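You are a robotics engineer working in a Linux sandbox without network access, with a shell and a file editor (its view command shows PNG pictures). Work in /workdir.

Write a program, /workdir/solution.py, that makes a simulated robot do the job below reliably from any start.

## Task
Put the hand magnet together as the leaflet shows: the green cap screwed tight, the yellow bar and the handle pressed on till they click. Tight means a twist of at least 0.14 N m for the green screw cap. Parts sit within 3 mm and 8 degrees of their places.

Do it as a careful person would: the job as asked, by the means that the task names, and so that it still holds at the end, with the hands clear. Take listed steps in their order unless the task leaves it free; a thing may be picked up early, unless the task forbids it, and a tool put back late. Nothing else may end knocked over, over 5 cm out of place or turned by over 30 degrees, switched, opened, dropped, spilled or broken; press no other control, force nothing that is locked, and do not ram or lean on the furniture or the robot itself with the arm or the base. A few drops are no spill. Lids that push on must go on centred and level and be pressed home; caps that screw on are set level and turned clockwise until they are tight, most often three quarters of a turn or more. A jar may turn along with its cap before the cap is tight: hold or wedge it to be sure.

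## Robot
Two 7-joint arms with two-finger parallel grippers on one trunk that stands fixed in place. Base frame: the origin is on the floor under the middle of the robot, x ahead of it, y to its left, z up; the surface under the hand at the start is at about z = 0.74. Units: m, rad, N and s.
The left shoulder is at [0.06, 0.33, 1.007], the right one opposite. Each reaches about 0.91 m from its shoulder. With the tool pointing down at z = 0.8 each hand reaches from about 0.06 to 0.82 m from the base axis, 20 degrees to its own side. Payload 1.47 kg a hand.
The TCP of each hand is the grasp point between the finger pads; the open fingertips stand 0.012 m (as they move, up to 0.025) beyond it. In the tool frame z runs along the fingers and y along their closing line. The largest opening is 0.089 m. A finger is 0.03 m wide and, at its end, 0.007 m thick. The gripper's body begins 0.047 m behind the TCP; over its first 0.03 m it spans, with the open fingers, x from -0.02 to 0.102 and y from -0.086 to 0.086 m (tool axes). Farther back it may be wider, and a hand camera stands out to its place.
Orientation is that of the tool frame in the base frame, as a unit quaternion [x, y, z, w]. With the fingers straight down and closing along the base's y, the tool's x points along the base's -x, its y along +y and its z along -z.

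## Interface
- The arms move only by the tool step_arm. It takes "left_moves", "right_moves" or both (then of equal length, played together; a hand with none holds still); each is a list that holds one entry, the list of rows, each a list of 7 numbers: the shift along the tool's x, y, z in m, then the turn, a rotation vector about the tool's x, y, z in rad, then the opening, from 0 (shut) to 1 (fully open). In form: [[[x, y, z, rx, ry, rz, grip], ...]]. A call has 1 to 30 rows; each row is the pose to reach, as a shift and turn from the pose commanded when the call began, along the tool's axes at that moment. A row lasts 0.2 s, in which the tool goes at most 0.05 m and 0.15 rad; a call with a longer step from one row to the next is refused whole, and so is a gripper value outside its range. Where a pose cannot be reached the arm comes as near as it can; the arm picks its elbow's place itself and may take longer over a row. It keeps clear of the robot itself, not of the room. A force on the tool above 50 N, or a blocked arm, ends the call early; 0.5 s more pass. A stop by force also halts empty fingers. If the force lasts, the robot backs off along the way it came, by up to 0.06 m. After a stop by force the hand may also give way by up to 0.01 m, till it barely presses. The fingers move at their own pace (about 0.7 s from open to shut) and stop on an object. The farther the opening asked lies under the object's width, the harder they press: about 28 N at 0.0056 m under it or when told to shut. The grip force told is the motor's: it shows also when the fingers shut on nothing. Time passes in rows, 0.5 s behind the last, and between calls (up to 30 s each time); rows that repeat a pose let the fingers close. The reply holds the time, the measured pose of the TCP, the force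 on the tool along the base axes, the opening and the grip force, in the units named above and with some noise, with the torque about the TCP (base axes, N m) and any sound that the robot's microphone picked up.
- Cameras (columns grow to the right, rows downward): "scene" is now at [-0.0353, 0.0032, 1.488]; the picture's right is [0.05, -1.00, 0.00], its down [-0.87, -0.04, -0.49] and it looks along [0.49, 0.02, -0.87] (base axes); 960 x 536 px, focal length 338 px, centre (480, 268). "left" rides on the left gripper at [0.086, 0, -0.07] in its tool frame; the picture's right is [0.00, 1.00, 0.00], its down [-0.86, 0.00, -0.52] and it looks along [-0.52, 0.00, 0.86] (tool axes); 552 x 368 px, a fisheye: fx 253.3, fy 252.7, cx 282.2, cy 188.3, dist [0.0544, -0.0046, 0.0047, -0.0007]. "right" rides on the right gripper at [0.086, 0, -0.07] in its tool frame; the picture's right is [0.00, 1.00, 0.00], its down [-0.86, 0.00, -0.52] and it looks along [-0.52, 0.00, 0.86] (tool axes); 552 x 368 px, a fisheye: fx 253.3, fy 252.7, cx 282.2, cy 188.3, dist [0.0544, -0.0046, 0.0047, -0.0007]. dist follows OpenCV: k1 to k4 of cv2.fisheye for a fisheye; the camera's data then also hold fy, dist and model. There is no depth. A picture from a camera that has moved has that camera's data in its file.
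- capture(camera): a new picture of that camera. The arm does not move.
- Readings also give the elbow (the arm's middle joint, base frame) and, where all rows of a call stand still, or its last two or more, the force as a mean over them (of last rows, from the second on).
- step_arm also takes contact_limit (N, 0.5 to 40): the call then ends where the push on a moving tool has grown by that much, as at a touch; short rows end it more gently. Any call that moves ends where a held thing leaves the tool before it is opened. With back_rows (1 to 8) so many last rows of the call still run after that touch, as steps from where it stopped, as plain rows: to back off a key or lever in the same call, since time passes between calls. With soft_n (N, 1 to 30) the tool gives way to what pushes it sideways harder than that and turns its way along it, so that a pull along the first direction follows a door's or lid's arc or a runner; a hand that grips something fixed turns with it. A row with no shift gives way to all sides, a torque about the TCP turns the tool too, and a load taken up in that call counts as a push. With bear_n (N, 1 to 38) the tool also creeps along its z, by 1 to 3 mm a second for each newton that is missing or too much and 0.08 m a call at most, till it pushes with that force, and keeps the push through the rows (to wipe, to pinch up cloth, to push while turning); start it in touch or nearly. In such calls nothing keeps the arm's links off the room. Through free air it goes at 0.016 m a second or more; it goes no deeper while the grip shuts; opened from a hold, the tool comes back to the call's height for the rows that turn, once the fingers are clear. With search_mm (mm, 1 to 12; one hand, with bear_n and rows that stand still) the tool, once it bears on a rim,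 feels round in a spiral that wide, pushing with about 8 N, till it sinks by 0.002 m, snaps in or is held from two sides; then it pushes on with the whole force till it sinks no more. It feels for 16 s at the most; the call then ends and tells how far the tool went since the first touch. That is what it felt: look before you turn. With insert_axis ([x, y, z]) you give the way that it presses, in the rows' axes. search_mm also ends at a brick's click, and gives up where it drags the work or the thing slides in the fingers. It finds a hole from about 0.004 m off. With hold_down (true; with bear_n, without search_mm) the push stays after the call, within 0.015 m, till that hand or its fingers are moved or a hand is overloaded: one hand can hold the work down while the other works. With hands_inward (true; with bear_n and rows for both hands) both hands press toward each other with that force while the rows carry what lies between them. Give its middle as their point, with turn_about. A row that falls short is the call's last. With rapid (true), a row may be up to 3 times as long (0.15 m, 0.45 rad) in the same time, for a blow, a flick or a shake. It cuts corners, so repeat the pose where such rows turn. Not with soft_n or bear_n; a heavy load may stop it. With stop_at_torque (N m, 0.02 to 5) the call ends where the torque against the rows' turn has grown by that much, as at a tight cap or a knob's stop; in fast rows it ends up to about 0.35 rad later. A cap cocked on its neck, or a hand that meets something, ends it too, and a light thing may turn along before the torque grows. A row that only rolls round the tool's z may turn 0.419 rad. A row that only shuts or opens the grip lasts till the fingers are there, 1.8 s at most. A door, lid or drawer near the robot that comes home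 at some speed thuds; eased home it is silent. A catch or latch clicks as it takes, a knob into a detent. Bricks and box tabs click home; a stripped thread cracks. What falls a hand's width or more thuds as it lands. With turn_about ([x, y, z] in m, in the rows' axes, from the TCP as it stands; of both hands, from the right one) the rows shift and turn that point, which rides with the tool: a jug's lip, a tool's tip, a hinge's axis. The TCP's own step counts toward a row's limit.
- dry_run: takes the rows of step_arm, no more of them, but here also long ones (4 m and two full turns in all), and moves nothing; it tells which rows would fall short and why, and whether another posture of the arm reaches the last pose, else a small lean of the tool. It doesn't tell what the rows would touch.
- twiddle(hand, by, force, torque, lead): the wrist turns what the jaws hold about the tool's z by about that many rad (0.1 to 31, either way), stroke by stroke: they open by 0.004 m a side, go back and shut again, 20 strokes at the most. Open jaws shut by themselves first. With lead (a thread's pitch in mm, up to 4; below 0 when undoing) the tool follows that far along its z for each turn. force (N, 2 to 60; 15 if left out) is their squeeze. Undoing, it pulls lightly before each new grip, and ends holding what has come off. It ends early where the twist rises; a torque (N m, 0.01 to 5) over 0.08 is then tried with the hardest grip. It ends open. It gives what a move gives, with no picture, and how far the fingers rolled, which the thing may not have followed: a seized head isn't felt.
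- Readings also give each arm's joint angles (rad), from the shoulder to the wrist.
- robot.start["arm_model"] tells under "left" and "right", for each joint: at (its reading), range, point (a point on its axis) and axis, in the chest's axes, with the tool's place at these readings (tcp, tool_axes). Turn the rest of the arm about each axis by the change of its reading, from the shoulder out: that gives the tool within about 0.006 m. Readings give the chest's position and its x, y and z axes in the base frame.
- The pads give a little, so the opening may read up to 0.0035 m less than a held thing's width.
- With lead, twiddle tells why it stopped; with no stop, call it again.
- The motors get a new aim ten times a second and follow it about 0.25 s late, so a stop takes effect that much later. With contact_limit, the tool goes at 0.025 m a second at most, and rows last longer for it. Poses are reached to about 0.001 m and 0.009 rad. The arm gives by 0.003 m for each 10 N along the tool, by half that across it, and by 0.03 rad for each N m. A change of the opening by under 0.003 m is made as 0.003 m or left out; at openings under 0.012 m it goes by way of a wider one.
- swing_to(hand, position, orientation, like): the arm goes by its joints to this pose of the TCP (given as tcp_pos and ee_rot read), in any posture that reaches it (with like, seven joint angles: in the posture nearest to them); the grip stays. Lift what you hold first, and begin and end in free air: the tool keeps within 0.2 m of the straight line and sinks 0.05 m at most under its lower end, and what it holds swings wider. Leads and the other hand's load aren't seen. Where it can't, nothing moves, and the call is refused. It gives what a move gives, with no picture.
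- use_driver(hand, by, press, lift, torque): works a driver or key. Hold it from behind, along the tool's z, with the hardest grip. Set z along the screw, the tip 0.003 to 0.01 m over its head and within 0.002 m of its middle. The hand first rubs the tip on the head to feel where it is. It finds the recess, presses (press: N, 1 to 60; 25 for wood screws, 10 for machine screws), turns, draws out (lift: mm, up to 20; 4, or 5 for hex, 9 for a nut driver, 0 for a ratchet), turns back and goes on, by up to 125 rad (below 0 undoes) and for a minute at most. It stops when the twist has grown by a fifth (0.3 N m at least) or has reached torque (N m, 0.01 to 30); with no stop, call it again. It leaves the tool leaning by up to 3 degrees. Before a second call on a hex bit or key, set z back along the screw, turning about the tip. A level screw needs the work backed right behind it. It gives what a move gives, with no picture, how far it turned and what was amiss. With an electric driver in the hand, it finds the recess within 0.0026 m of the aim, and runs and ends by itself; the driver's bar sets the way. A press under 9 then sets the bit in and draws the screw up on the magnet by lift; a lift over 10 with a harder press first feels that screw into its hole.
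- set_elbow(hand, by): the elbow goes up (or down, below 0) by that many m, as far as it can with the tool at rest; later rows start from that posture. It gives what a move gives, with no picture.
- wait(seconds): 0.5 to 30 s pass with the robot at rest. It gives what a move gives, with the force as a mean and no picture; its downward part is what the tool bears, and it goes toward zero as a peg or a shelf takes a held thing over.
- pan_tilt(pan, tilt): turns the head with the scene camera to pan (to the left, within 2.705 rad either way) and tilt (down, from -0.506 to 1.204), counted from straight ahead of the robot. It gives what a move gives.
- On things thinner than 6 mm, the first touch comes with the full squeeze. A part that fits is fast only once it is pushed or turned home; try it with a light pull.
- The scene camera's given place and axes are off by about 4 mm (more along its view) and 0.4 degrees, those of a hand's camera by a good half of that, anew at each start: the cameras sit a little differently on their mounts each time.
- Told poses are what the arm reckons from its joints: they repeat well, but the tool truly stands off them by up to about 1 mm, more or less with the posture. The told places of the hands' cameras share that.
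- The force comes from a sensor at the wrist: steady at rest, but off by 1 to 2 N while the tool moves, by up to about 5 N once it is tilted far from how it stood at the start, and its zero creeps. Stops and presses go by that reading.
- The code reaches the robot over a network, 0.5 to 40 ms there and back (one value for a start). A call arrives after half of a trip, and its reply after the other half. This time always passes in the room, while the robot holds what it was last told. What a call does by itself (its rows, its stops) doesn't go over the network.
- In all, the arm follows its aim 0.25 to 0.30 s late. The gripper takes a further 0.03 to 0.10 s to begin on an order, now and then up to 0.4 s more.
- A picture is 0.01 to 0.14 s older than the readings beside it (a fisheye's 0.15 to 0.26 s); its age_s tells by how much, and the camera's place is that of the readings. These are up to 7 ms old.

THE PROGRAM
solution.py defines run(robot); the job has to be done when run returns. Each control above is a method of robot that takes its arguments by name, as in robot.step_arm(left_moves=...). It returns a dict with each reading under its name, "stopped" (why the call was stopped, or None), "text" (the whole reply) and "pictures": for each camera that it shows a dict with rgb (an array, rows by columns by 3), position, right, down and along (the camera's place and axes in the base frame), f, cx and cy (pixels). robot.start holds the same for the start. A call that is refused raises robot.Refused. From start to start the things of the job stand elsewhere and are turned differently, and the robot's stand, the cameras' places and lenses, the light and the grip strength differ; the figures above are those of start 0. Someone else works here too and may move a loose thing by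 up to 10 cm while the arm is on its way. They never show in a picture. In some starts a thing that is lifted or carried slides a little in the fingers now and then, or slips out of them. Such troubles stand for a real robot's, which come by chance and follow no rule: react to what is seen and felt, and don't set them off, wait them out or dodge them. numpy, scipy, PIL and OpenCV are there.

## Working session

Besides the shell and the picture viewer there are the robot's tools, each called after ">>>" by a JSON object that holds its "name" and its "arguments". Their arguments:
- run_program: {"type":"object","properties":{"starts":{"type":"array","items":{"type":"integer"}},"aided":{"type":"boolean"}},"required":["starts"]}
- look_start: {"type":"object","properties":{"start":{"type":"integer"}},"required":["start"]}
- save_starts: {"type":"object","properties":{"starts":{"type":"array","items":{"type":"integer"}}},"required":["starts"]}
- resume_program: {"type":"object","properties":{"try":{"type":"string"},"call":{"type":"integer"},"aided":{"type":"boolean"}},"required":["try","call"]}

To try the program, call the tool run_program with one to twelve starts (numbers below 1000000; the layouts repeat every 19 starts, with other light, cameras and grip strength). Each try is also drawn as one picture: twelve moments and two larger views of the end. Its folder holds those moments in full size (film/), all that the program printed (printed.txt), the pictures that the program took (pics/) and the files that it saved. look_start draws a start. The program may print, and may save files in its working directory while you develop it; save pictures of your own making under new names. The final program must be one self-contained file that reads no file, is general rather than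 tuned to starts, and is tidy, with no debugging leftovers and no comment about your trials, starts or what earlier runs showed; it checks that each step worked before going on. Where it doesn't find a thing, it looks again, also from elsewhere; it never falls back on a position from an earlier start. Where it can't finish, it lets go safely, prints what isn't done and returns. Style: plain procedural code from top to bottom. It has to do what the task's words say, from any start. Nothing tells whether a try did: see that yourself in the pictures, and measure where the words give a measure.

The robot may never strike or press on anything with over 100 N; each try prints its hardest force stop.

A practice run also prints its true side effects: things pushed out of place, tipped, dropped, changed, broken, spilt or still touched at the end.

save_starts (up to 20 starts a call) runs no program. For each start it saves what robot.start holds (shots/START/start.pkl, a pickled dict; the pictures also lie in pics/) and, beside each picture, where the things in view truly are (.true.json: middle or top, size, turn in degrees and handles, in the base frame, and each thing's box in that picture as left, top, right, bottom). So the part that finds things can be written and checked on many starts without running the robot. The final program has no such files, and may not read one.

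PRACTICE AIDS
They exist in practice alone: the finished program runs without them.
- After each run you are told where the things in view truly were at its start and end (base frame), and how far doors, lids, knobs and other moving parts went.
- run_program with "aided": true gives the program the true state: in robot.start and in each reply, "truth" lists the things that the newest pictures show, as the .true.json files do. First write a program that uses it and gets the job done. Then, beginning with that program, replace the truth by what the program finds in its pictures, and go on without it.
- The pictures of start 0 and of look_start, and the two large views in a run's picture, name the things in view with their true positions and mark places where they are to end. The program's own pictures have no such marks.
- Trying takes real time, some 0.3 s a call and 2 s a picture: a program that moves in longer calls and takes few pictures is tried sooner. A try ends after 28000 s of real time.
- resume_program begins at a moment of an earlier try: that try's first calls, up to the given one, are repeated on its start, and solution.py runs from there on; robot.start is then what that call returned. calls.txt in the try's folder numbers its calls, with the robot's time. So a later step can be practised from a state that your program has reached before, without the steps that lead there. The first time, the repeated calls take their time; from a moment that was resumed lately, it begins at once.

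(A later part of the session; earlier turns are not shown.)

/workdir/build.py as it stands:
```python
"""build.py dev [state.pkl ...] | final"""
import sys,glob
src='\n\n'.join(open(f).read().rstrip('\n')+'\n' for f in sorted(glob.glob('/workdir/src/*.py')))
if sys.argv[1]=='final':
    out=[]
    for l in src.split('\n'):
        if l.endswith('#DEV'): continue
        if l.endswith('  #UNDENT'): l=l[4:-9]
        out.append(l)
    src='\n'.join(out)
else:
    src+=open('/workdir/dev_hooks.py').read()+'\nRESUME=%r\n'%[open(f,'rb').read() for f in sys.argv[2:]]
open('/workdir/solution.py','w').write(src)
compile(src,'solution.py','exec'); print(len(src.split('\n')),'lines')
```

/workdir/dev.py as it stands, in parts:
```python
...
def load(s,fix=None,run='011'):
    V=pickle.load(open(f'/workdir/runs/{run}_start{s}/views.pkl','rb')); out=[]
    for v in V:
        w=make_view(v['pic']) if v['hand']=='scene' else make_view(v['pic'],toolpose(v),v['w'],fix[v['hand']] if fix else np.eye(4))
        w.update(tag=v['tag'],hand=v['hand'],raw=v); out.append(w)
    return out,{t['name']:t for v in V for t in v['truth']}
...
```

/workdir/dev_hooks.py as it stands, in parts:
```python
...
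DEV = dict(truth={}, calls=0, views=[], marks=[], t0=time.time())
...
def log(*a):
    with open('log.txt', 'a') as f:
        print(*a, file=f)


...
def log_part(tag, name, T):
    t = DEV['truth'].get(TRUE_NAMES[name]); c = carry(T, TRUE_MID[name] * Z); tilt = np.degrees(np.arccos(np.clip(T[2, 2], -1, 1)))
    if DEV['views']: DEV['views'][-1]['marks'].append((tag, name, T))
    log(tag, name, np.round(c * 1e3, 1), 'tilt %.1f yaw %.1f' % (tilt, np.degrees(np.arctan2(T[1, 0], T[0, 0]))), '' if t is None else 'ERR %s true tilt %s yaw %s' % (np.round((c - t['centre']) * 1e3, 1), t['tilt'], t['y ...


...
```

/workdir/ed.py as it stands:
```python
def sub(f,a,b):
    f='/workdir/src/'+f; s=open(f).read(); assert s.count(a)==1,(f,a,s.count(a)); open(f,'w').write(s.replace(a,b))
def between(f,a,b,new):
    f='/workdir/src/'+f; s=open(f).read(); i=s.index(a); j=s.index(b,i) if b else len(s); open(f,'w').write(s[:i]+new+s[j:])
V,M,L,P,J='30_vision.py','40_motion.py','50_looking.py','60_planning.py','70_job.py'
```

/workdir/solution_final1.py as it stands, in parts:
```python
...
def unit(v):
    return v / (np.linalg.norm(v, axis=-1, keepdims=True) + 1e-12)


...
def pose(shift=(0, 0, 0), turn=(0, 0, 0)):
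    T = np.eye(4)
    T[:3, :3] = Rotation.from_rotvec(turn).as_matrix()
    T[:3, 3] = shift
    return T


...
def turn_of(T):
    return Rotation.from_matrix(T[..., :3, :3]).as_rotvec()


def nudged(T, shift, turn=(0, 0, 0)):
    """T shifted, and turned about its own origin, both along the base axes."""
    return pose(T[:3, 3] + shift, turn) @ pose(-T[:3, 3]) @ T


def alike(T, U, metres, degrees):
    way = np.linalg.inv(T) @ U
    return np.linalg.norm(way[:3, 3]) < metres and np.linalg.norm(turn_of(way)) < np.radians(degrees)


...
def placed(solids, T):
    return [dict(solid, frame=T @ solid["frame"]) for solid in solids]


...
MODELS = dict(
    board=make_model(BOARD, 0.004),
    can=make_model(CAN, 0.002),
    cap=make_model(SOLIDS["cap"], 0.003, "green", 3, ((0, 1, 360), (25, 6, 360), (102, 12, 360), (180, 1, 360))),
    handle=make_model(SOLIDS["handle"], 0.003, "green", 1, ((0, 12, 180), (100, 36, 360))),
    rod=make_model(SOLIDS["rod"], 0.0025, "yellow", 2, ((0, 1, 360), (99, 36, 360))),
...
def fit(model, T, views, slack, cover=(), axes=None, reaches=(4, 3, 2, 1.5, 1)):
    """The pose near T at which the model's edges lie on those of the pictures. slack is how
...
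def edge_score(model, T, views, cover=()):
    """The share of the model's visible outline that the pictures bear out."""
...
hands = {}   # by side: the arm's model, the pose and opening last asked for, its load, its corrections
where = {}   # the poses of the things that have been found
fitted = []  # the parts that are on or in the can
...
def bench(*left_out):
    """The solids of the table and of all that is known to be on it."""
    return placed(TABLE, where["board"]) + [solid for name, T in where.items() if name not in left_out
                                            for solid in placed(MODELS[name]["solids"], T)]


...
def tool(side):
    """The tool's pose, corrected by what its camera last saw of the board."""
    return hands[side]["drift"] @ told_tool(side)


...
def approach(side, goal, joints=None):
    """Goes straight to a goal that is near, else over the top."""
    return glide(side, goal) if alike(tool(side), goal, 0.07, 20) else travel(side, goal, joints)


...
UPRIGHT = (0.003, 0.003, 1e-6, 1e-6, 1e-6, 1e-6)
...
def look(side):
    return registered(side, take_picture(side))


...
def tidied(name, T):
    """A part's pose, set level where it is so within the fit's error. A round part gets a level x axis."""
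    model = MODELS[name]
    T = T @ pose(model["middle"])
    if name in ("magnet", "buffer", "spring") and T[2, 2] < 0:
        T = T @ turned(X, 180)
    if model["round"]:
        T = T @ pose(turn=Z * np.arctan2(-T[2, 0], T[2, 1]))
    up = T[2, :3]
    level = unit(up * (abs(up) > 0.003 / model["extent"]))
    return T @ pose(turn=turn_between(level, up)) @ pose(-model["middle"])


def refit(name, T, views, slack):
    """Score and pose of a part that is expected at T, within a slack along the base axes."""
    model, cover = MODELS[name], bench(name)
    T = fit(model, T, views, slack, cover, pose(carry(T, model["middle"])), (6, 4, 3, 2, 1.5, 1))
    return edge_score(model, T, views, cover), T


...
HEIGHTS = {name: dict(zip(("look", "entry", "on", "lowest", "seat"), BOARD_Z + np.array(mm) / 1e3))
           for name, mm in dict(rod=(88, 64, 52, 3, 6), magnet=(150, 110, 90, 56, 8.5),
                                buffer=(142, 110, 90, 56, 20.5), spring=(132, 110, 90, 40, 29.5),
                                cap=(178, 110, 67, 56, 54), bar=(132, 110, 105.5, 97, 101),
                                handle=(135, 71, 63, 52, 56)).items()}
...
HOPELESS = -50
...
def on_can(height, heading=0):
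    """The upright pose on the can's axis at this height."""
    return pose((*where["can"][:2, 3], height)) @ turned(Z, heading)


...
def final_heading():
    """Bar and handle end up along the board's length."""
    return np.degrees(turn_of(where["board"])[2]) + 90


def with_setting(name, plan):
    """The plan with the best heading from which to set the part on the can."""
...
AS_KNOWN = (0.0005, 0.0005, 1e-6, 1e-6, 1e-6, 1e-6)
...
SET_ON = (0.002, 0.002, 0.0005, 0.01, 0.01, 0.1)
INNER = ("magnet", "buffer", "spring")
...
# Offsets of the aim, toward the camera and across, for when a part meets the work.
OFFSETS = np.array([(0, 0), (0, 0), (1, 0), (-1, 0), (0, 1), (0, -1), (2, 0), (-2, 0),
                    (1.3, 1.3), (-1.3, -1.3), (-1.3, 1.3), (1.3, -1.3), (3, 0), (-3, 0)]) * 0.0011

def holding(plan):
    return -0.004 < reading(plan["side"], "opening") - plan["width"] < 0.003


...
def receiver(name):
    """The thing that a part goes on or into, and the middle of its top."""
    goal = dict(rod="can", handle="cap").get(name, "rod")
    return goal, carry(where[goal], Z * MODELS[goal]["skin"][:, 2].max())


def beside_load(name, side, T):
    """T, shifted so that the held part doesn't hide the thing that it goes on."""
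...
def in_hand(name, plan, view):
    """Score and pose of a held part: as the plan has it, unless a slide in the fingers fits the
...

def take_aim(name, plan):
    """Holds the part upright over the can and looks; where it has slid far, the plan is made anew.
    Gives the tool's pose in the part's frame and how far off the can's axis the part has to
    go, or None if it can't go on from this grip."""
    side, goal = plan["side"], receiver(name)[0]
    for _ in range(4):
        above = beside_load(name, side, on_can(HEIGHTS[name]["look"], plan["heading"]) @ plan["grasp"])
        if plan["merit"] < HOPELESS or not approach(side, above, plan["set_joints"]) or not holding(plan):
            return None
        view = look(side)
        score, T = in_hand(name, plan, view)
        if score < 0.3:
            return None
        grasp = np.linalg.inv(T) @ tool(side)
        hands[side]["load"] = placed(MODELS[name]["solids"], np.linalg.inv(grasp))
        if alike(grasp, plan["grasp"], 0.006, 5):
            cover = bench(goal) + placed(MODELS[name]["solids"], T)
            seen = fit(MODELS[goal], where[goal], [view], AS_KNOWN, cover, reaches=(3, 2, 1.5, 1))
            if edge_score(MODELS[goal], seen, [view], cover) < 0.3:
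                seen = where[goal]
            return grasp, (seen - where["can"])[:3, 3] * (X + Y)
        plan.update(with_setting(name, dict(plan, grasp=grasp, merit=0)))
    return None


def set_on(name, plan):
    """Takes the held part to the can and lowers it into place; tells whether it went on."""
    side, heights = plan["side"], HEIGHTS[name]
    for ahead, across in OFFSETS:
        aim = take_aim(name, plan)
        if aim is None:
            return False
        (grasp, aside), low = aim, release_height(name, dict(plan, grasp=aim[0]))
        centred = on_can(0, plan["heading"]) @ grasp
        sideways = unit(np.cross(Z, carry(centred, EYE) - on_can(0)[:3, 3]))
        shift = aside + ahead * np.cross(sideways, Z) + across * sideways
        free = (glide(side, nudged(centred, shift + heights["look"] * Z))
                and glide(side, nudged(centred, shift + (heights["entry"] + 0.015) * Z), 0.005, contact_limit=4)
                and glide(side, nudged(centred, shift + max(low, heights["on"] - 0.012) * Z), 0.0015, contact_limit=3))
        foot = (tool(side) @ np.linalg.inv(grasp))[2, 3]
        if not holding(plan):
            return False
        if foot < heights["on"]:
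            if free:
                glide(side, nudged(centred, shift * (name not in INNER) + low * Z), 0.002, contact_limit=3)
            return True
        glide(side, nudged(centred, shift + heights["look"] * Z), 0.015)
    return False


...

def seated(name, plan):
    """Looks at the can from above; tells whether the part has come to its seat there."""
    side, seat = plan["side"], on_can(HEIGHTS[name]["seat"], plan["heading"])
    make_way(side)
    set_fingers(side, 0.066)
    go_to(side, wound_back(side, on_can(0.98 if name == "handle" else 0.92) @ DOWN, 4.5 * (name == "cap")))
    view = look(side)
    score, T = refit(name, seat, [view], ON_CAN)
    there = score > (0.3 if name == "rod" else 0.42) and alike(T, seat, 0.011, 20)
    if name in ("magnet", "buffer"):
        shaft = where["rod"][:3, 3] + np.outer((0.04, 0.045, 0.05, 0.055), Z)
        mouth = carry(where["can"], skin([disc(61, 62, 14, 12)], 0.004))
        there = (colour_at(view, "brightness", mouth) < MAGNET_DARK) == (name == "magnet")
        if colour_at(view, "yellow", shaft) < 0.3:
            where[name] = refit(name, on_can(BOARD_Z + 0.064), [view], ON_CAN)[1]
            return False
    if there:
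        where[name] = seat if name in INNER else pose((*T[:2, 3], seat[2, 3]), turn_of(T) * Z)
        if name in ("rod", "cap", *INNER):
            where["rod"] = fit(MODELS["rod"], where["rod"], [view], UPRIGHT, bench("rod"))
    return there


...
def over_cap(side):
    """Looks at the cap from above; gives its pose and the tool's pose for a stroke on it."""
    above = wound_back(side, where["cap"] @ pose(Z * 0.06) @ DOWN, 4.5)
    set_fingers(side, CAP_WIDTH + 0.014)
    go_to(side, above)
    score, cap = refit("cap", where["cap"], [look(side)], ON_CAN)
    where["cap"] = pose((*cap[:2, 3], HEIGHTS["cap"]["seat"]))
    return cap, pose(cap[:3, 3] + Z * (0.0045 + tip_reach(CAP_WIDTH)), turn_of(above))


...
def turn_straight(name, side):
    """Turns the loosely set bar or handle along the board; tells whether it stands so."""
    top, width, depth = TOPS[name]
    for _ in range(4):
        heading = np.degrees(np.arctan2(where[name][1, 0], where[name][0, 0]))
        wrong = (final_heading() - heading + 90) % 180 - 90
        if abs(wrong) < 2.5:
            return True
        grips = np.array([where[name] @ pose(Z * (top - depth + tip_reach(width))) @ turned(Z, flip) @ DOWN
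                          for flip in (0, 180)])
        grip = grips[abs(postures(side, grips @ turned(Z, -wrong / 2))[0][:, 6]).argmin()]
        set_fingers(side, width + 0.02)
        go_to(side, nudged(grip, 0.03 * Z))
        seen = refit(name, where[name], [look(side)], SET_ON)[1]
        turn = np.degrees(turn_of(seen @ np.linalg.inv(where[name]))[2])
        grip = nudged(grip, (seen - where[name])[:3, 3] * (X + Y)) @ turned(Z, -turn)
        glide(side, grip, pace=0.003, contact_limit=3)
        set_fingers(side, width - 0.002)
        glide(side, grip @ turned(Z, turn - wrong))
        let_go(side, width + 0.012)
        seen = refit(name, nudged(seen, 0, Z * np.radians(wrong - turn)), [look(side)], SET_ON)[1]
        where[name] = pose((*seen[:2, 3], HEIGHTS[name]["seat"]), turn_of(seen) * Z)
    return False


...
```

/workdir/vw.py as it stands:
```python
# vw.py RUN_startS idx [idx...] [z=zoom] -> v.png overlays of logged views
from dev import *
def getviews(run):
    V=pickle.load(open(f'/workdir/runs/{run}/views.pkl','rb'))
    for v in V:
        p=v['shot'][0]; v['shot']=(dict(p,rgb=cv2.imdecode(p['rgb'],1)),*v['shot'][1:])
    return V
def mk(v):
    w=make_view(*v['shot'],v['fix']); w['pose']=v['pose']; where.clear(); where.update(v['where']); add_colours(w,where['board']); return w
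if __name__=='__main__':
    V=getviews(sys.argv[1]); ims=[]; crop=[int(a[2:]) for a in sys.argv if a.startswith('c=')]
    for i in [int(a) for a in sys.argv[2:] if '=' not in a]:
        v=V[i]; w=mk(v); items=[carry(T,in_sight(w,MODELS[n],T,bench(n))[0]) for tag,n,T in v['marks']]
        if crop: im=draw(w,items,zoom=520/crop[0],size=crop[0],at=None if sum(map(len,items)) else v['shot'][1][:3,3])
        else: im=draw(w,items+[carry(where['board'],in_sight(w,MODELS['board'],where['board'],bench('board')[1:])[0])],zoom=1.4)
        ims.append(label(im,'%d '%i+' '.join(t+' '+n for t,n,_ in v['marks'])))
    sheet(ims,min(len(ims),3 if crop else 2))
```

```bash
cd /workdir && export OMP_NUM_THREADS=1 && python - <<'EOF'
from ed import *
sub(J,'''OFFSETS = np.array([(0, 0), (0, 0), (1, 0), (-1, 0), (0, 1), (0, -1), (2, 0), (-2, 0),
                    (1.3, 1.3), (-1.3, -1.3), (-1.3, 1.3), (1.3, -1.3), (3, 0), (-3, 0)]) * 0.0011''',
'''OFFSETS = np.array([(0, 0), (1, 0), (-1, 0), (2, 0), (-2, 0), (0, 1), (0, -1), (3, 0), (-3, 0),
                    (1.3, 1.3), (-1.3, -1.3), (-1.3, 1.3), (1.3, -1.3)]) * 0.0011''')
between(J,'def take_aim','def set_on','''def off_axis(name, view, load):
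    """How far off the can's axis the thing that a part goes on is seen to be. The can, or the cap
    on it, is fitted first and the rod from there, for it has little play in them."""
    outer = "cap" if "cap" in fitted else "can"
    T = fit(MODELS[outer], where[outer], [view], AS_KNOWN, bench(outer) + load, reaches=(3, 2, 1.5, 1))
    log_part("goal %.2f" % edge_score(MODELS[outer], T, [view], bench(outer) + load), outer, T)  #DEV
    if receiver(name)[0] == "rod":
        T = nudged(where["rod"], (T - where[outer])[:3, 3])
        T = fit(MODELS["rod"], T, [view], AS_KNOWN, bench("rod") + load, reaches=(2, 1.5, 1))
        log_part("goal %.2f" % edge_score(MODELS["rod"], T, [view], bench("rod") + load), "rod", T)  #DEV
    return (T - where["can"])[:3, 3] * (X + Y)


def take_aim(name, plan):
    """Holds the part upright over the can and looks; where it has slid far, the plan is made anew.
    Gives the tool's pose in the part's frame and how far off the can's axis the part has to
    go, or None if it can't go on from this grip."""
    side = plan["side"]
    for _ in range(4):
        above = beside_load(name, side, on_can(HEIGHTS[name]["look"], plan["heading"]) @ plan["grasp"])
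        if plan["merit"] < HOPELESS or not approach(side, above, plan["set_joints"]) or not holding(plan):
            return None
        view = look(side)
        score, T = in_hand(name, plan, view)
        if score < 0.3:
            return None
        grasp = np.linalg.inv(T) @ tool(side)
        hands[side]["load"] = placed(MODELS[name]["solids"], np.linalg.inv(grasp))
        if alike(grasp, plan["grasp"], 0.006, 5):
            return grasp, off_axis(name, view, placed(MODELS[name]["solids"], T))
        plan.update(with_setting(name, dict(plan, grasp=grasp, merit=0)))
        log("NOTE replan%.0f" % plan["merit"])  #DEV
    return None


''')
sub(J,'''        where[name] = seat if name in INNER else pose((*T[:2, 3], seat[2, 3]), turn_of(T) * Z)
        if name in ("rod", "cap", *INNER):
            where["rod"] = fit(MODELS["rod"], where["rod"], [view], UPRIGHT, bench("rod"))
''','''        where[name] = on_seat(name, T)
''')
sub(J,'''    where["cap"] = pose((*cap[:2, 3], HEIGHTS["cap"]["seat"]))
''','')
sub(J,'''def seated(name, plan):''','''def heading_of(T):
    return np.degrees(np.arctan2(T[1, 0], T[0, 0]))


def on_seat(name, T):
    """The pose of a part at its seat on the can, headed as T is."""
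    return on_can(HEIGHTS[name]["seat"], heading_of(T))


def seated(name, plan):''')
sub(J,'''        heading = np.degrees(np.arctan2(where[name][1, 0], where[name][0, 0]))
        wrong = (final_heading() - heading + 90) % 180 - 90
''','''        wrong = (final_heading() - heading_of(where[name]) + 90) % 180 - 90
''')
sub(J,'''        seen = refit(name, where[name], [look(side)], SET_ON)[1]
        log_part("unsnapped", name, seen)  #DEV
        where[name] = pose((*seen[:2, 3], HEIGHTS[name]["seat"]), turn_of(seen) * Z)
''','''        seen = refit(name, on_seat(name, where[name]), [look(side)], SET_ON)[1]
        log_part("unsnapped", name, seen)  #DEV
        where[name] = pose((*seen[:2, 3], HEIGHTS[name]["seat"]), turn_of(seen) * Z)
''')
EOF
grep -n "spring" runs/0{19,27,30,42}*/log.txt | grep "search\|there" | awk '{for(i=1;i<=NF;i++) if($i=="tilt" && $(i-1)!="true") t=$(i+1); if (t>3 && t<87 || t>93) print}' | cut -c1-170
```

```text
runs/042_start90/log.txt:33:search 0.62 spring [537.  127.3 766. ] tilt 10.4 yaw -174.2 
runs/042_start90/log.txt:135:there 0.66 spring [537.2 128.4 766.5] tilt 10.3 yaw -174.2 
runs/042_start90/log.txt:138:there 0.58 spring [536.9 128.  766.3] tilt 10.3 yaw -174.2 
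```

```bash
cd /workdir && export OMP_NUM_THREADS=1 && python - <<'EOF'
from ed import *
sub(L,'''    """A part's pose, set level where it is so within the fit's error. A round part gets a level x axis."""''',
'''    """A part's pose, set level where it is so within the fit's error; the spring can't stand
    aslant. A round part gets a level x axis."""''')
sub(L,'''    level = unit(up * (abs(up) > 0.003 / model["extent"]))''',
'''    level = Z if name == "spring" and up[2] > 0.9 else unit(up * (abs(up) > 0.003 / model["extent"]))''')
EOF
cat > t54.py <<'EOF'
from vw import *
log_part=lambda *a:None
import vw,dev
A=pickle.load(open('aims.pkl','rb')); rows=[]
for a in A:
    if a['name']=='rod': continue
    v=a['v']; v=dict(v); p=v['shot'][0]; v['shot']=(dict(p,rgb=cv2.imdecode(p['rgb'],1)),*v['shot'][1:])
    w=mk(v); name=a['name']
    held=[T for t,n,T in v['marks'] if t=='held'][-1]; t,goal,old=[m for m in v['marks'] if m[0].startswith('goal')][-1]
    if float(t.split()[1])<.3: old=where[goal]
    fitted[:]=['rod']+['cap']*(name in('bar','handle'))
    if name in('bar','handle') and 'cap' not in where: continue
    for n in fitted: where[n]=on_can(HEIGHTS[n]['seat'])
    dev.log_part=lambda *a:None
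    R=on_can(0)[:3,3]+off_axis(name,w,placed(MODELS[name]['solids'],held))
    toward=unit((w['pose'][:3,3]-held[:3,3])*(X+Y)); side=np.cross(Z,toward); M=np.array([toward,side])
    aim=old[:3,3]+a['off'][0]*toward+a['off'][1]*side
    rows.append(dict(run=a['run'],name=name,n=a['n'],ok=a['foot']<HEIGHTS[name]['on'],e=M@(aim-R)*1e3))
np.set_printoptions(precision=1)
for name in ('magnet','buffer','spring','cap','bar','handle'):
    e=np.array([x['e'] for x in rows if x['name']==name and x['ok']]); f=np.array([x['e'] for x in rows if x['name']==name and not x['ok'] and x['n']<4])
    print(name,'ok mean',e.mean(0),'sd',e.std(0),'max',abs(e).max(0)); print('   ok ahead',np.sort(e[:,0])); print('   failed',f.T)
EOF
python t54.py
```

```text
magnet ok mean [0. 0.] sd [0.3 0.1] max [1.1 0.4]
   ok ahead [-1.1 -0.4 -0.3 -0.3 -0.2 -0.2 -0.2 -0.1 -0.1 -0.1 -0.1 -0.1 -0.  -0.  -0.  -0.  -0.   0.   0.   0.   0.   0.1  0.1  0.1  0.1  0.1  0.2  0.2  0.2  0.3  0.3  0.3  0.3  0.4  0.4  0.4  0.7  1. ]
   failed [[-1.5 -1.6 -0.3]
 [-6.7 -7.4 -7.4]]
buffer ok mean [0.1 0. ] sd [0.4 0. ] max [1.7 0.1]
   ok ahead [-0.6 -0.5 -0.4 -0.3 -0.2 -0.2 -0.1 -0.1 -0.1 -0.1 -0.1 -0.  -0.  -0.   0.   0.   0.   0.   0.   0.   0.   0.1  0.1  0.1  0.1  0.1  0.1  0.2  0.2  0.2  0.2  0.3  0.3  0.5  0.5  0.9  1.3  1.7]
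   failed [[0.3 0.2]
 [0.1 0. ]]
spring ok mean [-0.2  0. ] sd [0.5 0. ] max [2.4 0.1]
   ok ahead [-2.4 -1.2 -0.6 -0.6 -0.5 -0.5 -0.5 -0.4 -0.4 -0.4 -0.3 -0.3 -0.3 -0.2 -0.2 -0.2 -0.2 -0.2 -0.2 -0.1 -0.1 -0.1  0.   0.   0.   0.   0.1  0.1  0.1  0.1  0.2  0.2  0.2  0.2  0.4  0.4  0.5]
   failed [[ 1.1  1.1  2.1]
 [-0.  -0.   0. ]]
cap ok mean [0.1 0.1] sd [0.3 0.1] max [0.8 0.3]
   ok ahead [-0.8 -0.5 -0.5 -0.4 -0.3 -0.3 -0.3 -0.2 -0.2 -0.2 -0.1 -0.1 -0.1 -0.1 -0.1 -0.1 -0.  -0.  -0.   0.   0.   0.   0.   0.   0.1  0.1  0.1  0.1  0.1  0.2  0.2  0.2  0.2  0.2  0.2  0.3  0.3  0.3  0.3
  0.4  0.5  0.6  0.6  0.7  0.7]
   failed [[ 0.3  0.9  1.   2.   0.9  1.2  2. ]
 [ 0.3  0.1  0.   0.  -0.  -0.1 -0. ]]
bar ok mean [ 0.5 -0. ] sd [0.6 0.1] max [2.1 0.4]
   ok ahead [-0.2 -0.2 -0.2 -0.1 -0.1 -0.1 -0.  -0.   0.   0.   0.   0.   0.1  0.1  0.1  0.1  0.2  0.3  0.3  0.3  0.3  0.3  0.4  0.4  0.5  0.5  0.6  0.6  0.6  0.9  1.   1.1  1.2  1.2  1.6  1.7  1.7  1.7  2.1]
   failed [[-0.6 -0.3  0.8 -0.   0.3  0.1  4.   3.  -0.1  0.1 -0.2 -0.1 -0.9 -1.1  0.2 -0.1 -0.2  0.1  0.3  0.3  0.3]
 [-0.  -0.   0.   0.1  0.1  0.  -0.1 -0.   0.1  0.1 -0.1 -0.1 -0.   0.   0.  -0.1 -0.1  0.2  0.1  0.   0. ]]
handle ok mean [-0.  0.] sd [0.6 0.3] max [1.3 1. ]
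   ok ahead [-1.3 -1.2 -1.2 -0.8 -0.6 -0.4 -0.4 -0.3 -0.2 -0.2 -0.2 -0.2 -0.2 -0.2 -0.2 -0.1 -0.  -0.  -0.   0.   0.   0.   0.1  0.1  0.1  0.1  0.2  0.2  0.3  0.3  0.4  0.5  0.5  0.8  0.8  1.1  1.3]
   failed [[ 0.4  0.1  0.2 -0.2 -0.1  0.9 -0.1 -0.1  1.  -0.4 -0.3  0.   0.  -0.5 -0.7]
 [ 0.1 -0.3 -0.3  0.3  0.2  0.2 -0.2 -0.2 -0.2  0.1  0.1 -0.1 -0.1  0.4  0.6]]
```

```bash
cd /workdir && python build.py dev
```

```text
1591 lines
```

>>> {"name": "run_program", "arguments": {"starts": [83,90,93,94,95,96,97,98,99,100,101,102]}}

```text
start 83: the program ran to its end; ended at 576 s after 330 calls; force stops 0; side effects: none; picture: runs/043_start83/film.png
truly, at the start (base frame, m): brass pull rod middle [0.377, 0.006, 0.801], turned 180.0 degrees; ring magnet middle [0.375, 0.096, 0.755], turned 58.0 degrees; buffer ring middle [0.409, -0.054, 0.753], turned 78.0 degrees; return spring middle [0.367, 0.186, 0.765], turned 156.0 degrees; green screw cap middle [0.52, -0.14, 0.757], turned -90.0 degrees; yellow release bar middle [0.315, -0.142, 0.748], turned -165.0 degrees; bow handle middle [0.434, -0.127, 0.769], turned 124.0 degrees; magnet can middle [0.49, -0.02, 0.782], turned -90.0 degrees; magnet work board middle [0.46, -0.02, 0.754], turned -90.0 degrees; bright steel tab middle [0.625, -0.481, 0.764], turned -90.0 degrees; black plastic sleeve middle [0.625, -0.517, 0.761], turned -90.0 degrees; hand magnet leaflet middle [0.788, -0.005, 0.873], turned -72.0 degrees; black plastic sleeve middle [0.675, -0.499, 0.761], turned -90.0 degrees; rusty reject tab middle [0.625, -0.553, 0.764], turned -90.0 degrees; bright steel tab middle [0.675, -0.535, 0.764], turned -90.0 degrees
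truly, at the end (base frame, m): green screw cap middle [0.492, -0.018, 0.811], turned 169.0 degrees; yellow release bar middle [0.492, -0.018, 0.86], turned 90.0 degrees; bow handle middle [0.492, -0.018, 0.862], turned 90.0 degrees

start 90: the program ran to its end; ended at 527 s after 305 calls; force stops 0; side effects: none; picture: runs/043_start90/film.png
truly, at the start (base frame, m): brass pull rod middle [0.534, 0.381, 0.792], turned 65.0 degrees; ring magnet middle [0.426, 0.098, 0.755], turned 84.0 degrees; buffer ring middle [0.569, 0.008, 0.753], turned -96.0 degrees; return spring middle [0.536, 0.129, 0.765], turned 115.0 degrees; green screw cap middle [0.496, -0.215, 0.754], turned -88.0 degrees; yellow release bar middle [0.406, 0.032, 0.757], turned 111.0 degrees; bow handle middle [0.422, -0.083, 0.769], turned 178.0 degrees; magnet can middle [0.54, 0.08, 0.782], turned -90.0 degrees; magnet work board middle [0.51, 0.08, 0.754], turned -90.0 degrees; hand magnet leaflet middle [0.843, 0.094, 0.873], turned -78.0 degrees; bright steel tab middle [0.675, -0.381, 0.764], turned -90.0 degrees
truly, at the end (base frame, m): brass pull rod middle [0.542, 0.081, 0.807], turned 29.0 degrees; green screw cap middle [0.542, 0.082, 0.811], turned -37.0 degrees; yellow release bar middle [0.542, 0.081, 0.86], turned 90.0 degrees; bow handle middle [0.542, 0.082, 0.862], turned 90.0 degrees

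start 93: the program ran to its end; ended at 597 s after 339 calls; force stops 0; side effects: none; picture: runs/043_start93/film.png
truly, at the start (base frame, m): brass pull rod middle [0.253, 0.161, 0.792], turned 40.0 degrees; ring magnet middle [0.321, 0.131, 0.755], turned 128.0 degrees; buffer ring middle [0.31, 0.038, 0.753], turned -124.0 degrees; return spring middle [0.416, -0.058, 0.765], turned 27.0 degrees; green screw cap middle [0.298, -0.175, 0.757], turned 138.0 degrees; yellow release bar middle [0.467, 0.203, 0.761], turned -166.0 degrees; bow handle middle [0.44, -0.164, 0.764], turned 172.0 degrees; magnet can middle [0.44, 0.08, 0.782], turned -90.0 degrees; magnet work board middle [0.41, 0.08, 0.754], turned -90.0 degrees; hand magnet leaflet middle [0.727, 0.027, 0.873], turned -105.0 degrees
truly, at the end (base frame, m): green screw cap middle [0.441, 0.079, 0.811], turned -172.0 degrees; yellow release bar middle [0.442, 0.079, 0.86], turned -90.0 degrees; bow handle middle [0.441, 0.079, 0.862], turned 90.0 degrees; bright steel tab middle [0.575, -0.489, 0.764], turned -90.0 degrees; rusty reject tab middle [0.575, -0.453, 0.764], turned -90.0 degrees

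start 94: the program ran to its end; ended at 728 s after 422 calls; force stops 0; side effects: none; picture: runs/043_start94/film.png
truly, at the start (base frame, m): brass pull rod middle [0.335, 0.286, 0.801], turned 19.0 degrees; ring magnet middle [0.327, 0.143, 0.755], turned 86.0 degrees; buffer ring middle [0.257, 0.174, 0.744], turned 109.0 degrees; return spring middle [0.452, 0.003, 0.765], turned 20.0 degrees; green screw cap middle [0.278, 0.027, 0.754], turned -85.0 degrees; yellow release bar middle [0.446, -0.145, 0.757], turned 45.0 degrees; bow handle middle [0.452, -0.065, 0.769], turned 172.0 degrees; magnet can middle [0.44, 0.08, 0.782], turned -90.0 degrees; magnet work board middle [0.41, 0.08, 0.754], turned -90.0 degrees; hand magnet leaflet middle [0.736, 0.094, 0.873], turned -98.0 degrees
truly, at the end (base frame, m): brass pull rod middle [0.442, 0.079, 0.807], turned 22.0 degrees; green screw cap middle [0.442, 0.079, 0.811], turned -72.0 degrees; yellow release bar middle [0.442, 0.079, 0.86], turned 91.0 degrees; bow handle middle [0.442, 0.079, 0.862], turned 90.0 degrees; bright steel tab middle [0.575, -0.489, 0.764], turned -90.0 degrees; rusty reject tab middle [0.575, -0.453, 0.764], turned -90.0 degrees; blue pack middle [0.58, -0.62, 0.755], turned -90.0 degrees

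start 95: the program ran to its end; ended at 551 s after 317 calls; force stops 0; side effects: none; picture: runs/043_start95/film.png
truly, at the start (base frame, m): brass pull rod middle [0.381, -0.059, 0.801], turned 48.0 degrees; ring magnet middle [0.27, 0.191, 0.746], turned -127.0 degrees; buffer ring middle [0.343, 0.323, 0.753], turned -99.0 degrees; return spring middle [0.397, 0.21, 0.765], turned -88.0 degrees; green screw cap middle [0.467, -0.111, 0.757], turned 12.0 degrees; yellow release bar middle [0.313, -0.111, 0.757], turned -170.0 degrees; bow handle middle [0.382, -0.213, 0.764], turned -139.0 degrees; magnet can middle [0.44, 0.08, 0.782], turned -90.0 degrees; magnet work board middle [0.41, 0.08, 0.754], turned -90.0 degrees; hand magnet leaflet middle [0.712, 0.159, 0.873], turned -100.0 degrees; bright steel tab middle [0.575, -0.381, 0.764], turned -90.0 degrees; black plastic sleeve middle [0.575, -0.417, 0.761], turned -90.0 degrees; black plastic sleeve middle [0.625, -0.399, 0.761], turned -90.0 degrees; rusty reject tab middle [0.575, -0.453, 0.764], turned -90.0 degrees; bright steel tab middle [0.625, -0.435, 0.764], turned -90.0 degrees
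truly, at the end (base frame, m): green screw cap middle [0.442, 0.081, 0.811], turned 7.0 degrees; yellow release bar middle [0.442, 0.081, 0.86], turned -90.0 degrees; bow handle middle [0.442, 0.081, 0.862], turned 90.0 degrees; bright steel tab middle [0.575, -0.489, 0.764], turned -90.0 degrees; rusty reject tab middle [0.575, -0.453, 0.764], turned -90.0 degrees

start 96: the program ran to its end; ended at 673 s after 390 calls; force stops 0; side effects: none; picture: runs/043_start96/film.png
truly, at the start (base frame, m): brass pull rod middle [0.253, 0.193, 0.745], turned -144.0 degrees; ring magnet middle [0.41, 0.321, 0.755], turned 16.0 degrees; buffer ring middle [0.506, 0.304, 0.753], turned -158.0 degrees; return spring middle [0.477, 0.186, 0.765], turned -144.0 degrees; green screw cap middle [0.336, 0.024, 0.756], turned 44.0 degrees; yellow release bar middle [0.361, -0.126, 0.757], turned -109.0 degrees; bow handle middle [0.501, -0.076, 0.769], turned -171.0 degrees; magnet can middle [0.49, 0.08, 0.782], turned -90.0 degrees; magnet work board middle [0.46, 0.08, 0.754], turned -90.0 degrees; hand magnet leaflet middle [0.768, -0.006, 0.873], turned -102.0 degrees
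truly, at the end (base frame, m): brass pull rod middle [0.492, 0.08, 0.807], turned -108.0 degrees; green screw cap middle [0.492, 0.08, 0.811], turned 14.0 degrees; yellow release bar middle [0.492, 0.08, 0.86], turned -90.0 degrees; bow handle middle [0.492, 0.08, 0.862], turned 90.0 degrees

start 97: the program ran to its end; ended at 1665 s after 902 calls; force stops 0; side effects: none; picture: runs/043_start97/film.png
truly, at the start (base frame, m): brass pull rod middle [0.375, 0.147, 0.801], turned -105.0 degrees; ring magnet middle [0.401, 0.32, 0.755], turned 69.0 degrees; buffer ring middle [0.25, 0.041, 0.744], turned -24.0 degrees; return spring middle [0.456, 0.024, 0.765], turned -22.0 degrees; green screw cap middle [0.463, -0.126, 0.757], turned -75.0 degrees; yellow release bar middle [0.312, 0.213, 0.757], turned 60.0 degrees; bow handle middle [0.366, -0.05, 0.769], turned 107.0 degrees; magnet can middle [0.44, 0.08, 0.782], turned -90.0 degrees; magnet work board middle [0.41, 0.08, 0.754], turned -90.0 degrees; bright steel tab middle [0.575, -0.381, 0.764], turned -90.0 degrees; hand magnet leaflet middle [0.724, 0.058, 0.873], turned -77.0 degrees; black plastic sleeve middle [0.575, -0.417, 0.761], turned -90.0 degrees; black plastic sleeve middle [0.625, -0.399, 0.761], turned -90.0 degrees; rusty reject tab middle [0.575, -0.453, 0.764], turned -90.0 degrees; bright steel tab middle [0.625, -0.435, 0.764], turned -90.0 degrees; bright steel tab middle [0.575, -0.489, 0.764], turned -90.0 degrees
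truly, at the end (base frame, m): brass pull rod middle [0.443, 0.083, 0.807], turned -119.0 degrees; green screw cap middle [0.443, 0.083, 0.811], turned -86.0 degrees; yellow release bar middle [0.443, 0.083, 0.86], turned 83.0 degrees; bow handle middle [0.43, 0.081, 0.867], turned 127.0 degrees; bright steel tab middle [0.575, -0.489, 0.764], turned -90.0 degrees; rusty reject tab middle [0.575, -0.453, 0.764], turned -90.0 degrees; blue pack middle [0.58, -0.62, 0.755], turned -90.0 degrees
Not done: handle (too many calls).

start 98: the program ran to its end; ended at 545 s after 308 calls; force stops 0; side effects: none; picture: runs/043_start98/film.png
truly, at the start (base frame, m): brass pull rod middle [0.368, 0.4, 0.752], turned -171.0 degrees; ring magnet middle [0.467, 0.277, 0.755], turned 70.0 degrees; buffer ring middle [0.37, 0.099, 0.753], turned 165.0 degrees; return spring middle [0.467, -0.032, 0.765], turned 142.0 degrees; green screw cap middle [0.332, 0.006, 0.757], turned -106.0 degrees; yellow release bar middle [0.274, -0.089, 0.748], turned 102.0 degrees; bow handle middle [0.45, -0.219, 0.764], turned 10.0 degrees; magnet can middle [0.44, 0.03, 0.782], turned -90.0 degrees; magnet work board middle [0.41, 0.03, 0.754], turned -90.0 degrees; hand magnet leaflet middle [0.686, -0.025, 0.873], turned -98.0 degrees; bright steel tab middle [0.575, -0.431, 0.764], turned -90.0 degrees
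truly, at the end (base frame, m): brass pull rod middle [0.442, 0.03, 0.807], turned 110.0 degrees; green screw cap middle [0.442, 0.029, 0.811], turned -94.0 degrees; yellow release bar middle [0.442, 0.03, 0.86], turned 90.0 degrees; bow handle middle [0.442, 0.03, 0.862], turned 90.0 degrees; bright steel tab middle [0.575, -0.539, 0.764], turned -90.0 degrees; rusty reject tab middle [0.575, -0.503, 0.764], turned -90.0 degrees; black plastic sleeve middle [0.575, -0.467, 0.761], turned -90.0 degrees; bright steel tab middle [0.575, -0.431, 0.764], turned -90.0 degrees

start 99: the program ran to its end; ended at 1627 s after 903 calls; force stops 0; side effects: none; picture: runs/043_start99/film.png
truly, at the start (base frame, m): brass pull rod middle [0.464, -0.089, 0.801], turned 161.0 degrees; ring magnet middle [0.386, 0.029, 0.754], turned -62.0 degrees; buffer ring middle [0.355, 0.213, 0.744], turned 175.0 degrees; return spring middle [0.519, -0.059, 0.765], turned 54.0 degrees; green screw cap middle [0.569, -0.176, 0.757], turned -117.0 degrees; yellow release bar middle [0.375, -0.127, 0.748], turned 87.0 degrees; bow handle middle [0.489, 0.14, 0.77], turned 89.0 degrees; magnet can middle [0.54, 0.03, 0.782], turned -90.0 degrees; magnet work board middle [0.51, 0.03, 0.754], turned -90.0 degrees
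truly, at the end (base frame, m): brass pull rod middle [0.542, 0.032, 0.807], turned 172.0 degrees; green screw cap middle [0.542, 0.032, 0.811], turned -123.0 degrees; yellow release bar middle [0.542, 0.032, 0.86], turned 90.0 degrees; bow handle middle [0.606, -0.036, 0.764], turned -91.0 degrees
Not done: handle (too many calls).

start 100: the program ran to its end; ended at 691 s after 406 calls; force stops 0; side effects: none; picture: runs/043_start100/film.png
truly, at the start (base frame, m): brass pull rod middle [0.422, 0.105, 0.801], turned 38.0 degrees; ring magnet middle [0.419, 0.299, 0.755], turned 132.0 degrees; buffer ring middle [0.248, 0.18, 0.744], turned 143.0 degrees; return spring middle [0.267, -0.121, 0.748], turned 91.0 degrees; green screw cap middle [0.286, 0.059, 0.756], turned 15.0 degrees; yellow release bar middle [0.262, -0.042, 0.748], turned 23.0 degrees; bow handle middle [0.438, -0.141, 0.771], turned -97.0 degrees; magnet can middle [0.44, 0.03, 0.782], turned -90.0 degrees; magnet work board middle [0.41, 0.03, 0.754], turned -90.0 degrees; hand magnet leaflet middle [0.714, -0.011, 0.873], turned -76.0 degrees; bright steel tab middle [0.575, -0.431, 0.764], turned -90.0 degrees
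truly, at the end (base frame, m): green screw cap middle [0.442, 0.029, 0.811], turned -18.0 degrees; yellow release bar middle [0.442, 0.03, 0.86], turned 91.0 degrees; bow handle middle [0.442, 0.029, 0.862], turned 90.0 degrees; bright steel tab middle [0.575, -0.539, 0.764], turned -90.0 degrees; rusty reject tab middle [0.575, -0.503, 0.764], turned -90.0 degrees; black plastic sleeve middle [0.575, -0.467, 0.761], turned -90.0 degrees

start 101: the program ran to its end; ended at 547 s after 327 calls; force stops 0; side effects: none; picture: runs/043_start101/film.png
truly, at the start (base frame, m): brass pull rod middle [0.474, -0.225, 0.801], turned 92.0 degrees; ring magnet middle [0.425, 0.038, 0.755], turned -90.0 degrees; buffer ring middle [0.507, 0.027, 0.753], turned -108.0 degrees; return spring middle [0.534, 0.08, 0.765], turned -98.0 degrees; green screw cap middle [0.547, -0.295, 0.757], turned 121.0 degrees; yellow release bar middle [0.455, -0.094, 0.757], turned 100.0 degrees; bow handle middle [0.437, -0.314, 0.765], turned 4.0 degrees; magnet can middle [0.54, -0.07, 0.782], turned -90.0 degrees; magnet work board middle [0.51, -0.07, 0.754], turned -90.0 degrees; black plastic sleeve middle [0.675, -0.567, 0.761], turned -90.0 degrees
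truly, at the end (base frame, m): brass pull rod middle [0.542, -0.069, 0.807], turned 111.0 degrees; ring magnet middle [0.542, -0.069, 0.764], turned -105.0 degrees; buffer ring middle [0.543, -0.068, 0.774], turned -76.0 degrees; return spring middle [0.542, -0.069, 0.795], turned -111.0 degrees; green screw cap middle [0.542, -0.069, 0.811], turned -176.0 degrees; yellow release bar middle [0.542, -0.069, 0.86], turned 90.0 degrees; bow handle middle [0.542, -0.069, 0.862], turned 90.0 degrees

start 102: the program ran to its end; ended at 606 s after 344 calls; force stops 0; side effects: none; picture: runs/043_start102/film.png
truly, at the start (base frame, m): brass pull rod middle [0.377, 0.006, 0.801], turned 180.0 degrees; ring magnet middle [0.375, 0.096, 0.755], turned 58.0 degrees; buffer ring middle [0.409, -0.054, 0.753], turned 78.0 degrees; return spring middle [0.367, 0.186, 0.765], turned 156.0 degrees; green screw cap middle [0.52, -0.14, 0.757], turned -90.0 degrees; yellow release bar middle [0.315, -0.142, 0.748], turned -165.0 degrees; bow handle middle [0.434, -0.127, 0.769], turned 124.0 degrees; magnet can middle [0.49, -0.02, 0.782], turned -90.0 degrees; magnet work board middle [0.46, -0.02, 0.754], turned -90.0 degrees
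truly, at the end (base frame, m): brass pull rod middle [0.492, -0.019, 0.807], turned 158.0 degrees; green screw cap middle [0.492, -0.019, 0.811], turned 173.0 degrees; yellow release bar middle [0.492, -0.019, 0.86], turned 90.0 degrees; bow handle middle [0.492, -0.018, 0.862], turned 90.0 degrees
```

```bash
cd /workdir && python digest.py 043 | grep -v "s:cap.* s:han.* s:rod" | cut -c1-1300
```

```text
--- 83 layout 7
   ROD@35 [r 0/0] t789 sit.52
   MAGNET@60 [l 0/0] t826 ring1.0/0.0/-1.67
   BUFFER@88 [r 0/0] t827 ring1.0/0.0/-0.78
   SPRING@116 [l 0/0] hand0.44/0.44 t827 sit.68
   CAP@144 [r 0/0] t807 sit.72 cap815.2/0.4 TQ cap811.5/0.7
   BAR@207 [l 0/90 aside] there.02 s:bar.68 [r 0/90] t851 sit.61 h-89 h0 SNAP24
   HANDLE@280 [r 15/100] goal.30 t805 sit.69 h-45 h1 SNAP24 END990s
--- 90 layout 14
   ROD@36 [l 0/0] t789 sit.61
   MAGNET@63 [l 0/0] t826 ring1.0/0.0/-1.72
   BUFFER@88 [l 0/0] t827 ring1.0/0.0/-0.88
   SPRING@113 [l 0/0] t827 sit.68
   CAP@139 [r 12/0] t807 sit.61 cap815.3/0.8 TQ cap811.5/1.0
   BAR@202 [l 0/90] t850 sit.56 h-30 h0 SNAP24
   HANDLE@252 [r 3/100] goal.38 t805 sit.63 h-15 h-1 SNAP24 END944s
--- 93 layout 17
   ROD@37 s:mag.39 s:mag.86 s:mag.77 [r 0/0] t788 sit.46
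   MAGNET@109 [l 0/0] goal.36 t827 ring1.0/0.0/-1.93
   BUFFER@137 [l 0/0] t827 ring1.0/0.0/-0.84
   SPRING@162 [l 0/0] hand0.43/0.43 t827 sit.64
   CAP@188 [l 0/0] t811 sit.62 cap815.8/1.1 TQ cap812./2.1
   BAR@249 [l 0/0] t857 t852 sit.56 h-0 SNAP24
   HANDLE@291 [l 7/90] t806 sit.63 h61 h-1 SNAP17 END1012s
--- 94 layout 18
   ROD@39 [l 15/15] t788 sit.53
   MAGNET@66 [l 0/0] t827 ring1.0/0.0/-1.68
   BUFFER@91 [r 0/0] t827 ring0.9/0.0/-0.79
   SPRING@119 [l 15/15] t827 sit.64
   CAP@148 [l 11/15] t812 sit.70 cap815./1.2 TQ cap811.5/0.9
   BAR@209 NOPLAN [r 3/100 aside] s:han.72 [l 5/75] s:bar.62 [r 0/90] t861 t858 t861 t859 t861 t861 t861 t853 sit.63 h-89 h-0 SNAP24
   HANDLE@368 [l 3/100] goal.35 t807 sit.69 h59 h-0 SNAP31 END1160s
--- 95 layout 0
   ROD@36 [l 0/0] t788 sit.56
   MAGNET@64 [r 0/0] t826 ring1.0/0.0/-1.63
   BUFFER@92 [l 0/0] t827 ring1.0/0.0/-0.83
   SPRING@119 [l 0/0] t827 sit.63
   CAP@145 [r 0/0] t807 sit.71 cap815.3/0.3 TQ cap811.1/0.8
   BAR@208 [l 0/90] t856 t851 sit.61 h-89 h0 SNAP17
   HANDLE@267 [l 3/100] t807 sit.69 h43 h0 SNAP17 END966s
--- 96 layout 1
   ROD@37 [r 14/120 aside] s:rod.53 [l 54/45] STOP(in row 4 (left hand): the held thing left the tool; the commanded pose) LOST s:rod.53 [l 54/45] t788 sit.57
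   MAGNET@121 [l 0/0] goal.37 t827 ring1.0/0.0/-1.82
   BUFFER@146 [l 0/0] t826 ring1.0/0.0/-0.85
   SPRING@171 [l 0/0] there.44 hand0.44/0.44 t827 sit.56
   CAP@197 [l 8/15] s:cap.73 [l 1/15] hand0.19/0.66 replan2 t812 sit.68 cap815./1.4 TQ cap810.9/0.8
   BAR@288 [l 0/90] t850 sit.58 h-90 h0 SNAP24
   HANDLE@336 [r 3/100] t805 sit.73 h-29 h0 SNAP31 END1117s
--- 97 layout 2
   ROD@37 [l 0/0] t788 sit.62
   MAGNET@65 [l 0/0] t826 ring1.0/0.0/-1.76
   BUFFER@90 [r 0/0] hand0.42/0.42 t826 ring1.0/0.0/-0.74
   SPRING@118 [l 0/0] t827 sit.65
   CAP@147 [r 0/0] t807 sit.67 cap815./0.4 TQ cap810.7/0.7
   BAR@210 [l 15/75] t850 sit.69 h-59 h1 SNAP24
   HANDLE@259 [l 3/100] hand0.17/0.58 replan1 hand0.26/0.34 t806 sit.41 s:han.04 s:han.41 s:han.05 s:han.11 s:han.00 s:han.01 s:han.08 s:han.06 s:han.36 NOPLAN s:han.05 s:han.43 s:han.41 s:han.18 s:han.01 s:han.00 s:han.07 s:han.01 s:han.31 [l 22/61] there.15 s:han.03 s:han.39 s:han.01 s:han.00 s:han.00 s:han.01 s:han.07 s:han.14 s:han.23 s:han.46 [l 17/99] there.05 s:han.03 s:han.07 s:han.36 s:han.15 s:han.02 s:han.00 s:han.05 s:han.03 s:han.34 NOPLAN s:han.00 s:han.29 s:han.38 s:han.10 RuntimeError: END2194s
--- 98 layout 3
   ROD@36 [l 53/45] t788 sit.53
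   MAGNET@65 [l 0/0] t826 ring1.0/0.0/-1.67
   BUFFER@90 [l 0/0] t826 ring1.0/0.0/-0.73
   SPRING@115 [r 0/0] hand0.44/0.44 t826 sit.53
   CAP@144 [l 0/0] t806 sit.71 cap814.3/1.3 TQ cap810.4/1.1
   BAR@208 [r 15/75] t850 sit.57 h-90 h-0 SNAP17
   HANDLE@257 [r 18/90] t805 sit.64 h-61 h-0 SNAP31 END936s
--- 99 layout 4
   ROD@36 [r 0/0] t789 sit.47
   MAGNET@61 [l 12/15] STOP(in row 5 (left hand): the held thing left the tool; the commanded pose) LOST s:mag.84 [l 13/15] there.08 s:mag.86 [l 0/0] STOP(in row 5 (left hand): the held thing left the tool; the commanded pose) LOST s:mag.84 [l 0/0] t827 ring1.0/0.0/-1.81
   BUFFER@159 [l 0/0] t827 ring1.0/0.0/-0.62
   SPRING@184 [r 0/0] hand0.41/0.41 t827 sit.55
   CAP@213 [r 0/0] t812 sit.69 cap814.9/0.6 TQ cap811.2/1.3
   BAR@274 [r 15/75] goal.25 t850 sit.63 h15 h0 SNAP24
   HANDLE@323 [r 2/100] STOP(in row 4 (right hand): the held thing left the tool; the commanded pos) LOST s:han.67 [r 3/100] STOP((right hand): the held thing left the tool; the commanded pose is now ) LOST s:han.18 sit.25 s:han.16 s:han.16 s:han.36 s:han.54 s:han.15 s:han.37 s:han.32 s:han.17 s:han.16 s:han.21 s:han.13 s:han.53 NOPLAN s:han.15 s:han.22 s:han.28 s:han.54 s:han.16 s:han.42 s:han.56 s:han.16 s:han.60 NOPLAN s:han.15 s:han.22 s:han.19 s:han.53 s:han.16 s:han.36 s:han.42 s:han.59 NOPLAN s:han.14 s:han.16 s:han.19 s:han.54 s:han.15 s:han.33 RuntimeError: END1887s
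--- 100 layout 5
   ROD@36 [l 0/0] t788 sit.46
   MAGNET@64 [l 0/0] t827 ring1.0/0.0/-1.69
   BUFFER@89 [r 0/0] there.06 s:buf.80 [r 0/0] t827 ring1.0/0.0/-0.89
   SPRING@145 [r 15/75] t826 sit.66
   CAP@173 [l 8/15] s:cap.77 [l 0/15] hand0.32/0.70 replan2 t806 sit.71 cap815.1/0.3 TQ cap811.1/0.3
   BAR@267 [l 0/90 aside] s:bar.60 [r 0/90] t856 t851 sit.64 h-89 h-1 SNAP24
   HANDLE@353 [l 4/100] t807 sit.68 h28 h0 SNAP17 END1083s
--- 101 layout 6
   ROD@39 [r 0/0] t788 sit.48
   MAGNET@64 [r 0/0] t827 ring1.0/0.0/-1.82
   BUFFER@89 [r 0/0] t826 ring1.0/0.0/-0.82
   SPRING@114 [r 0/0] t827 sit.69
   CAP@140 [r 0/0] t846 t847 goal.34 t808 sit.69 cap814.4/0.3 TQ cap810.3/0.1
   BAR@215 [r 15/105] goal.00 t858 goal.00 t851 sit.63 h15 h0 SNAP24
   HANDLE@270 [r 17/90] t818 t807 sit.65 h31 h-1 SNAP31 END998s
--- 102 layout 7
   ROD@37 [r 0/0] t789 sit.53
   MAGNET@62 [l 0/0] t827 ring1.0/0.0/-1.60
   BUFFER@90 [r 0/0] t827 ring1.0/0.0/-0.76
   SPRING@118 [l 0/0] hand0.42/0.42 t826 sit.65
   CAP@146 [r 0/0] t807 sit.68 cap814.3/10.4 TQ cap811.1/1.1
   BAR@209 [l 0/90 aside] s:bar.62 [l 0/90] t850 sit.61 h90 h0 SNAP17
   HANDLE@290 [r 15/100] goal.33 t805 sit.69 h-43 h0 SNAP31 END1029s
```

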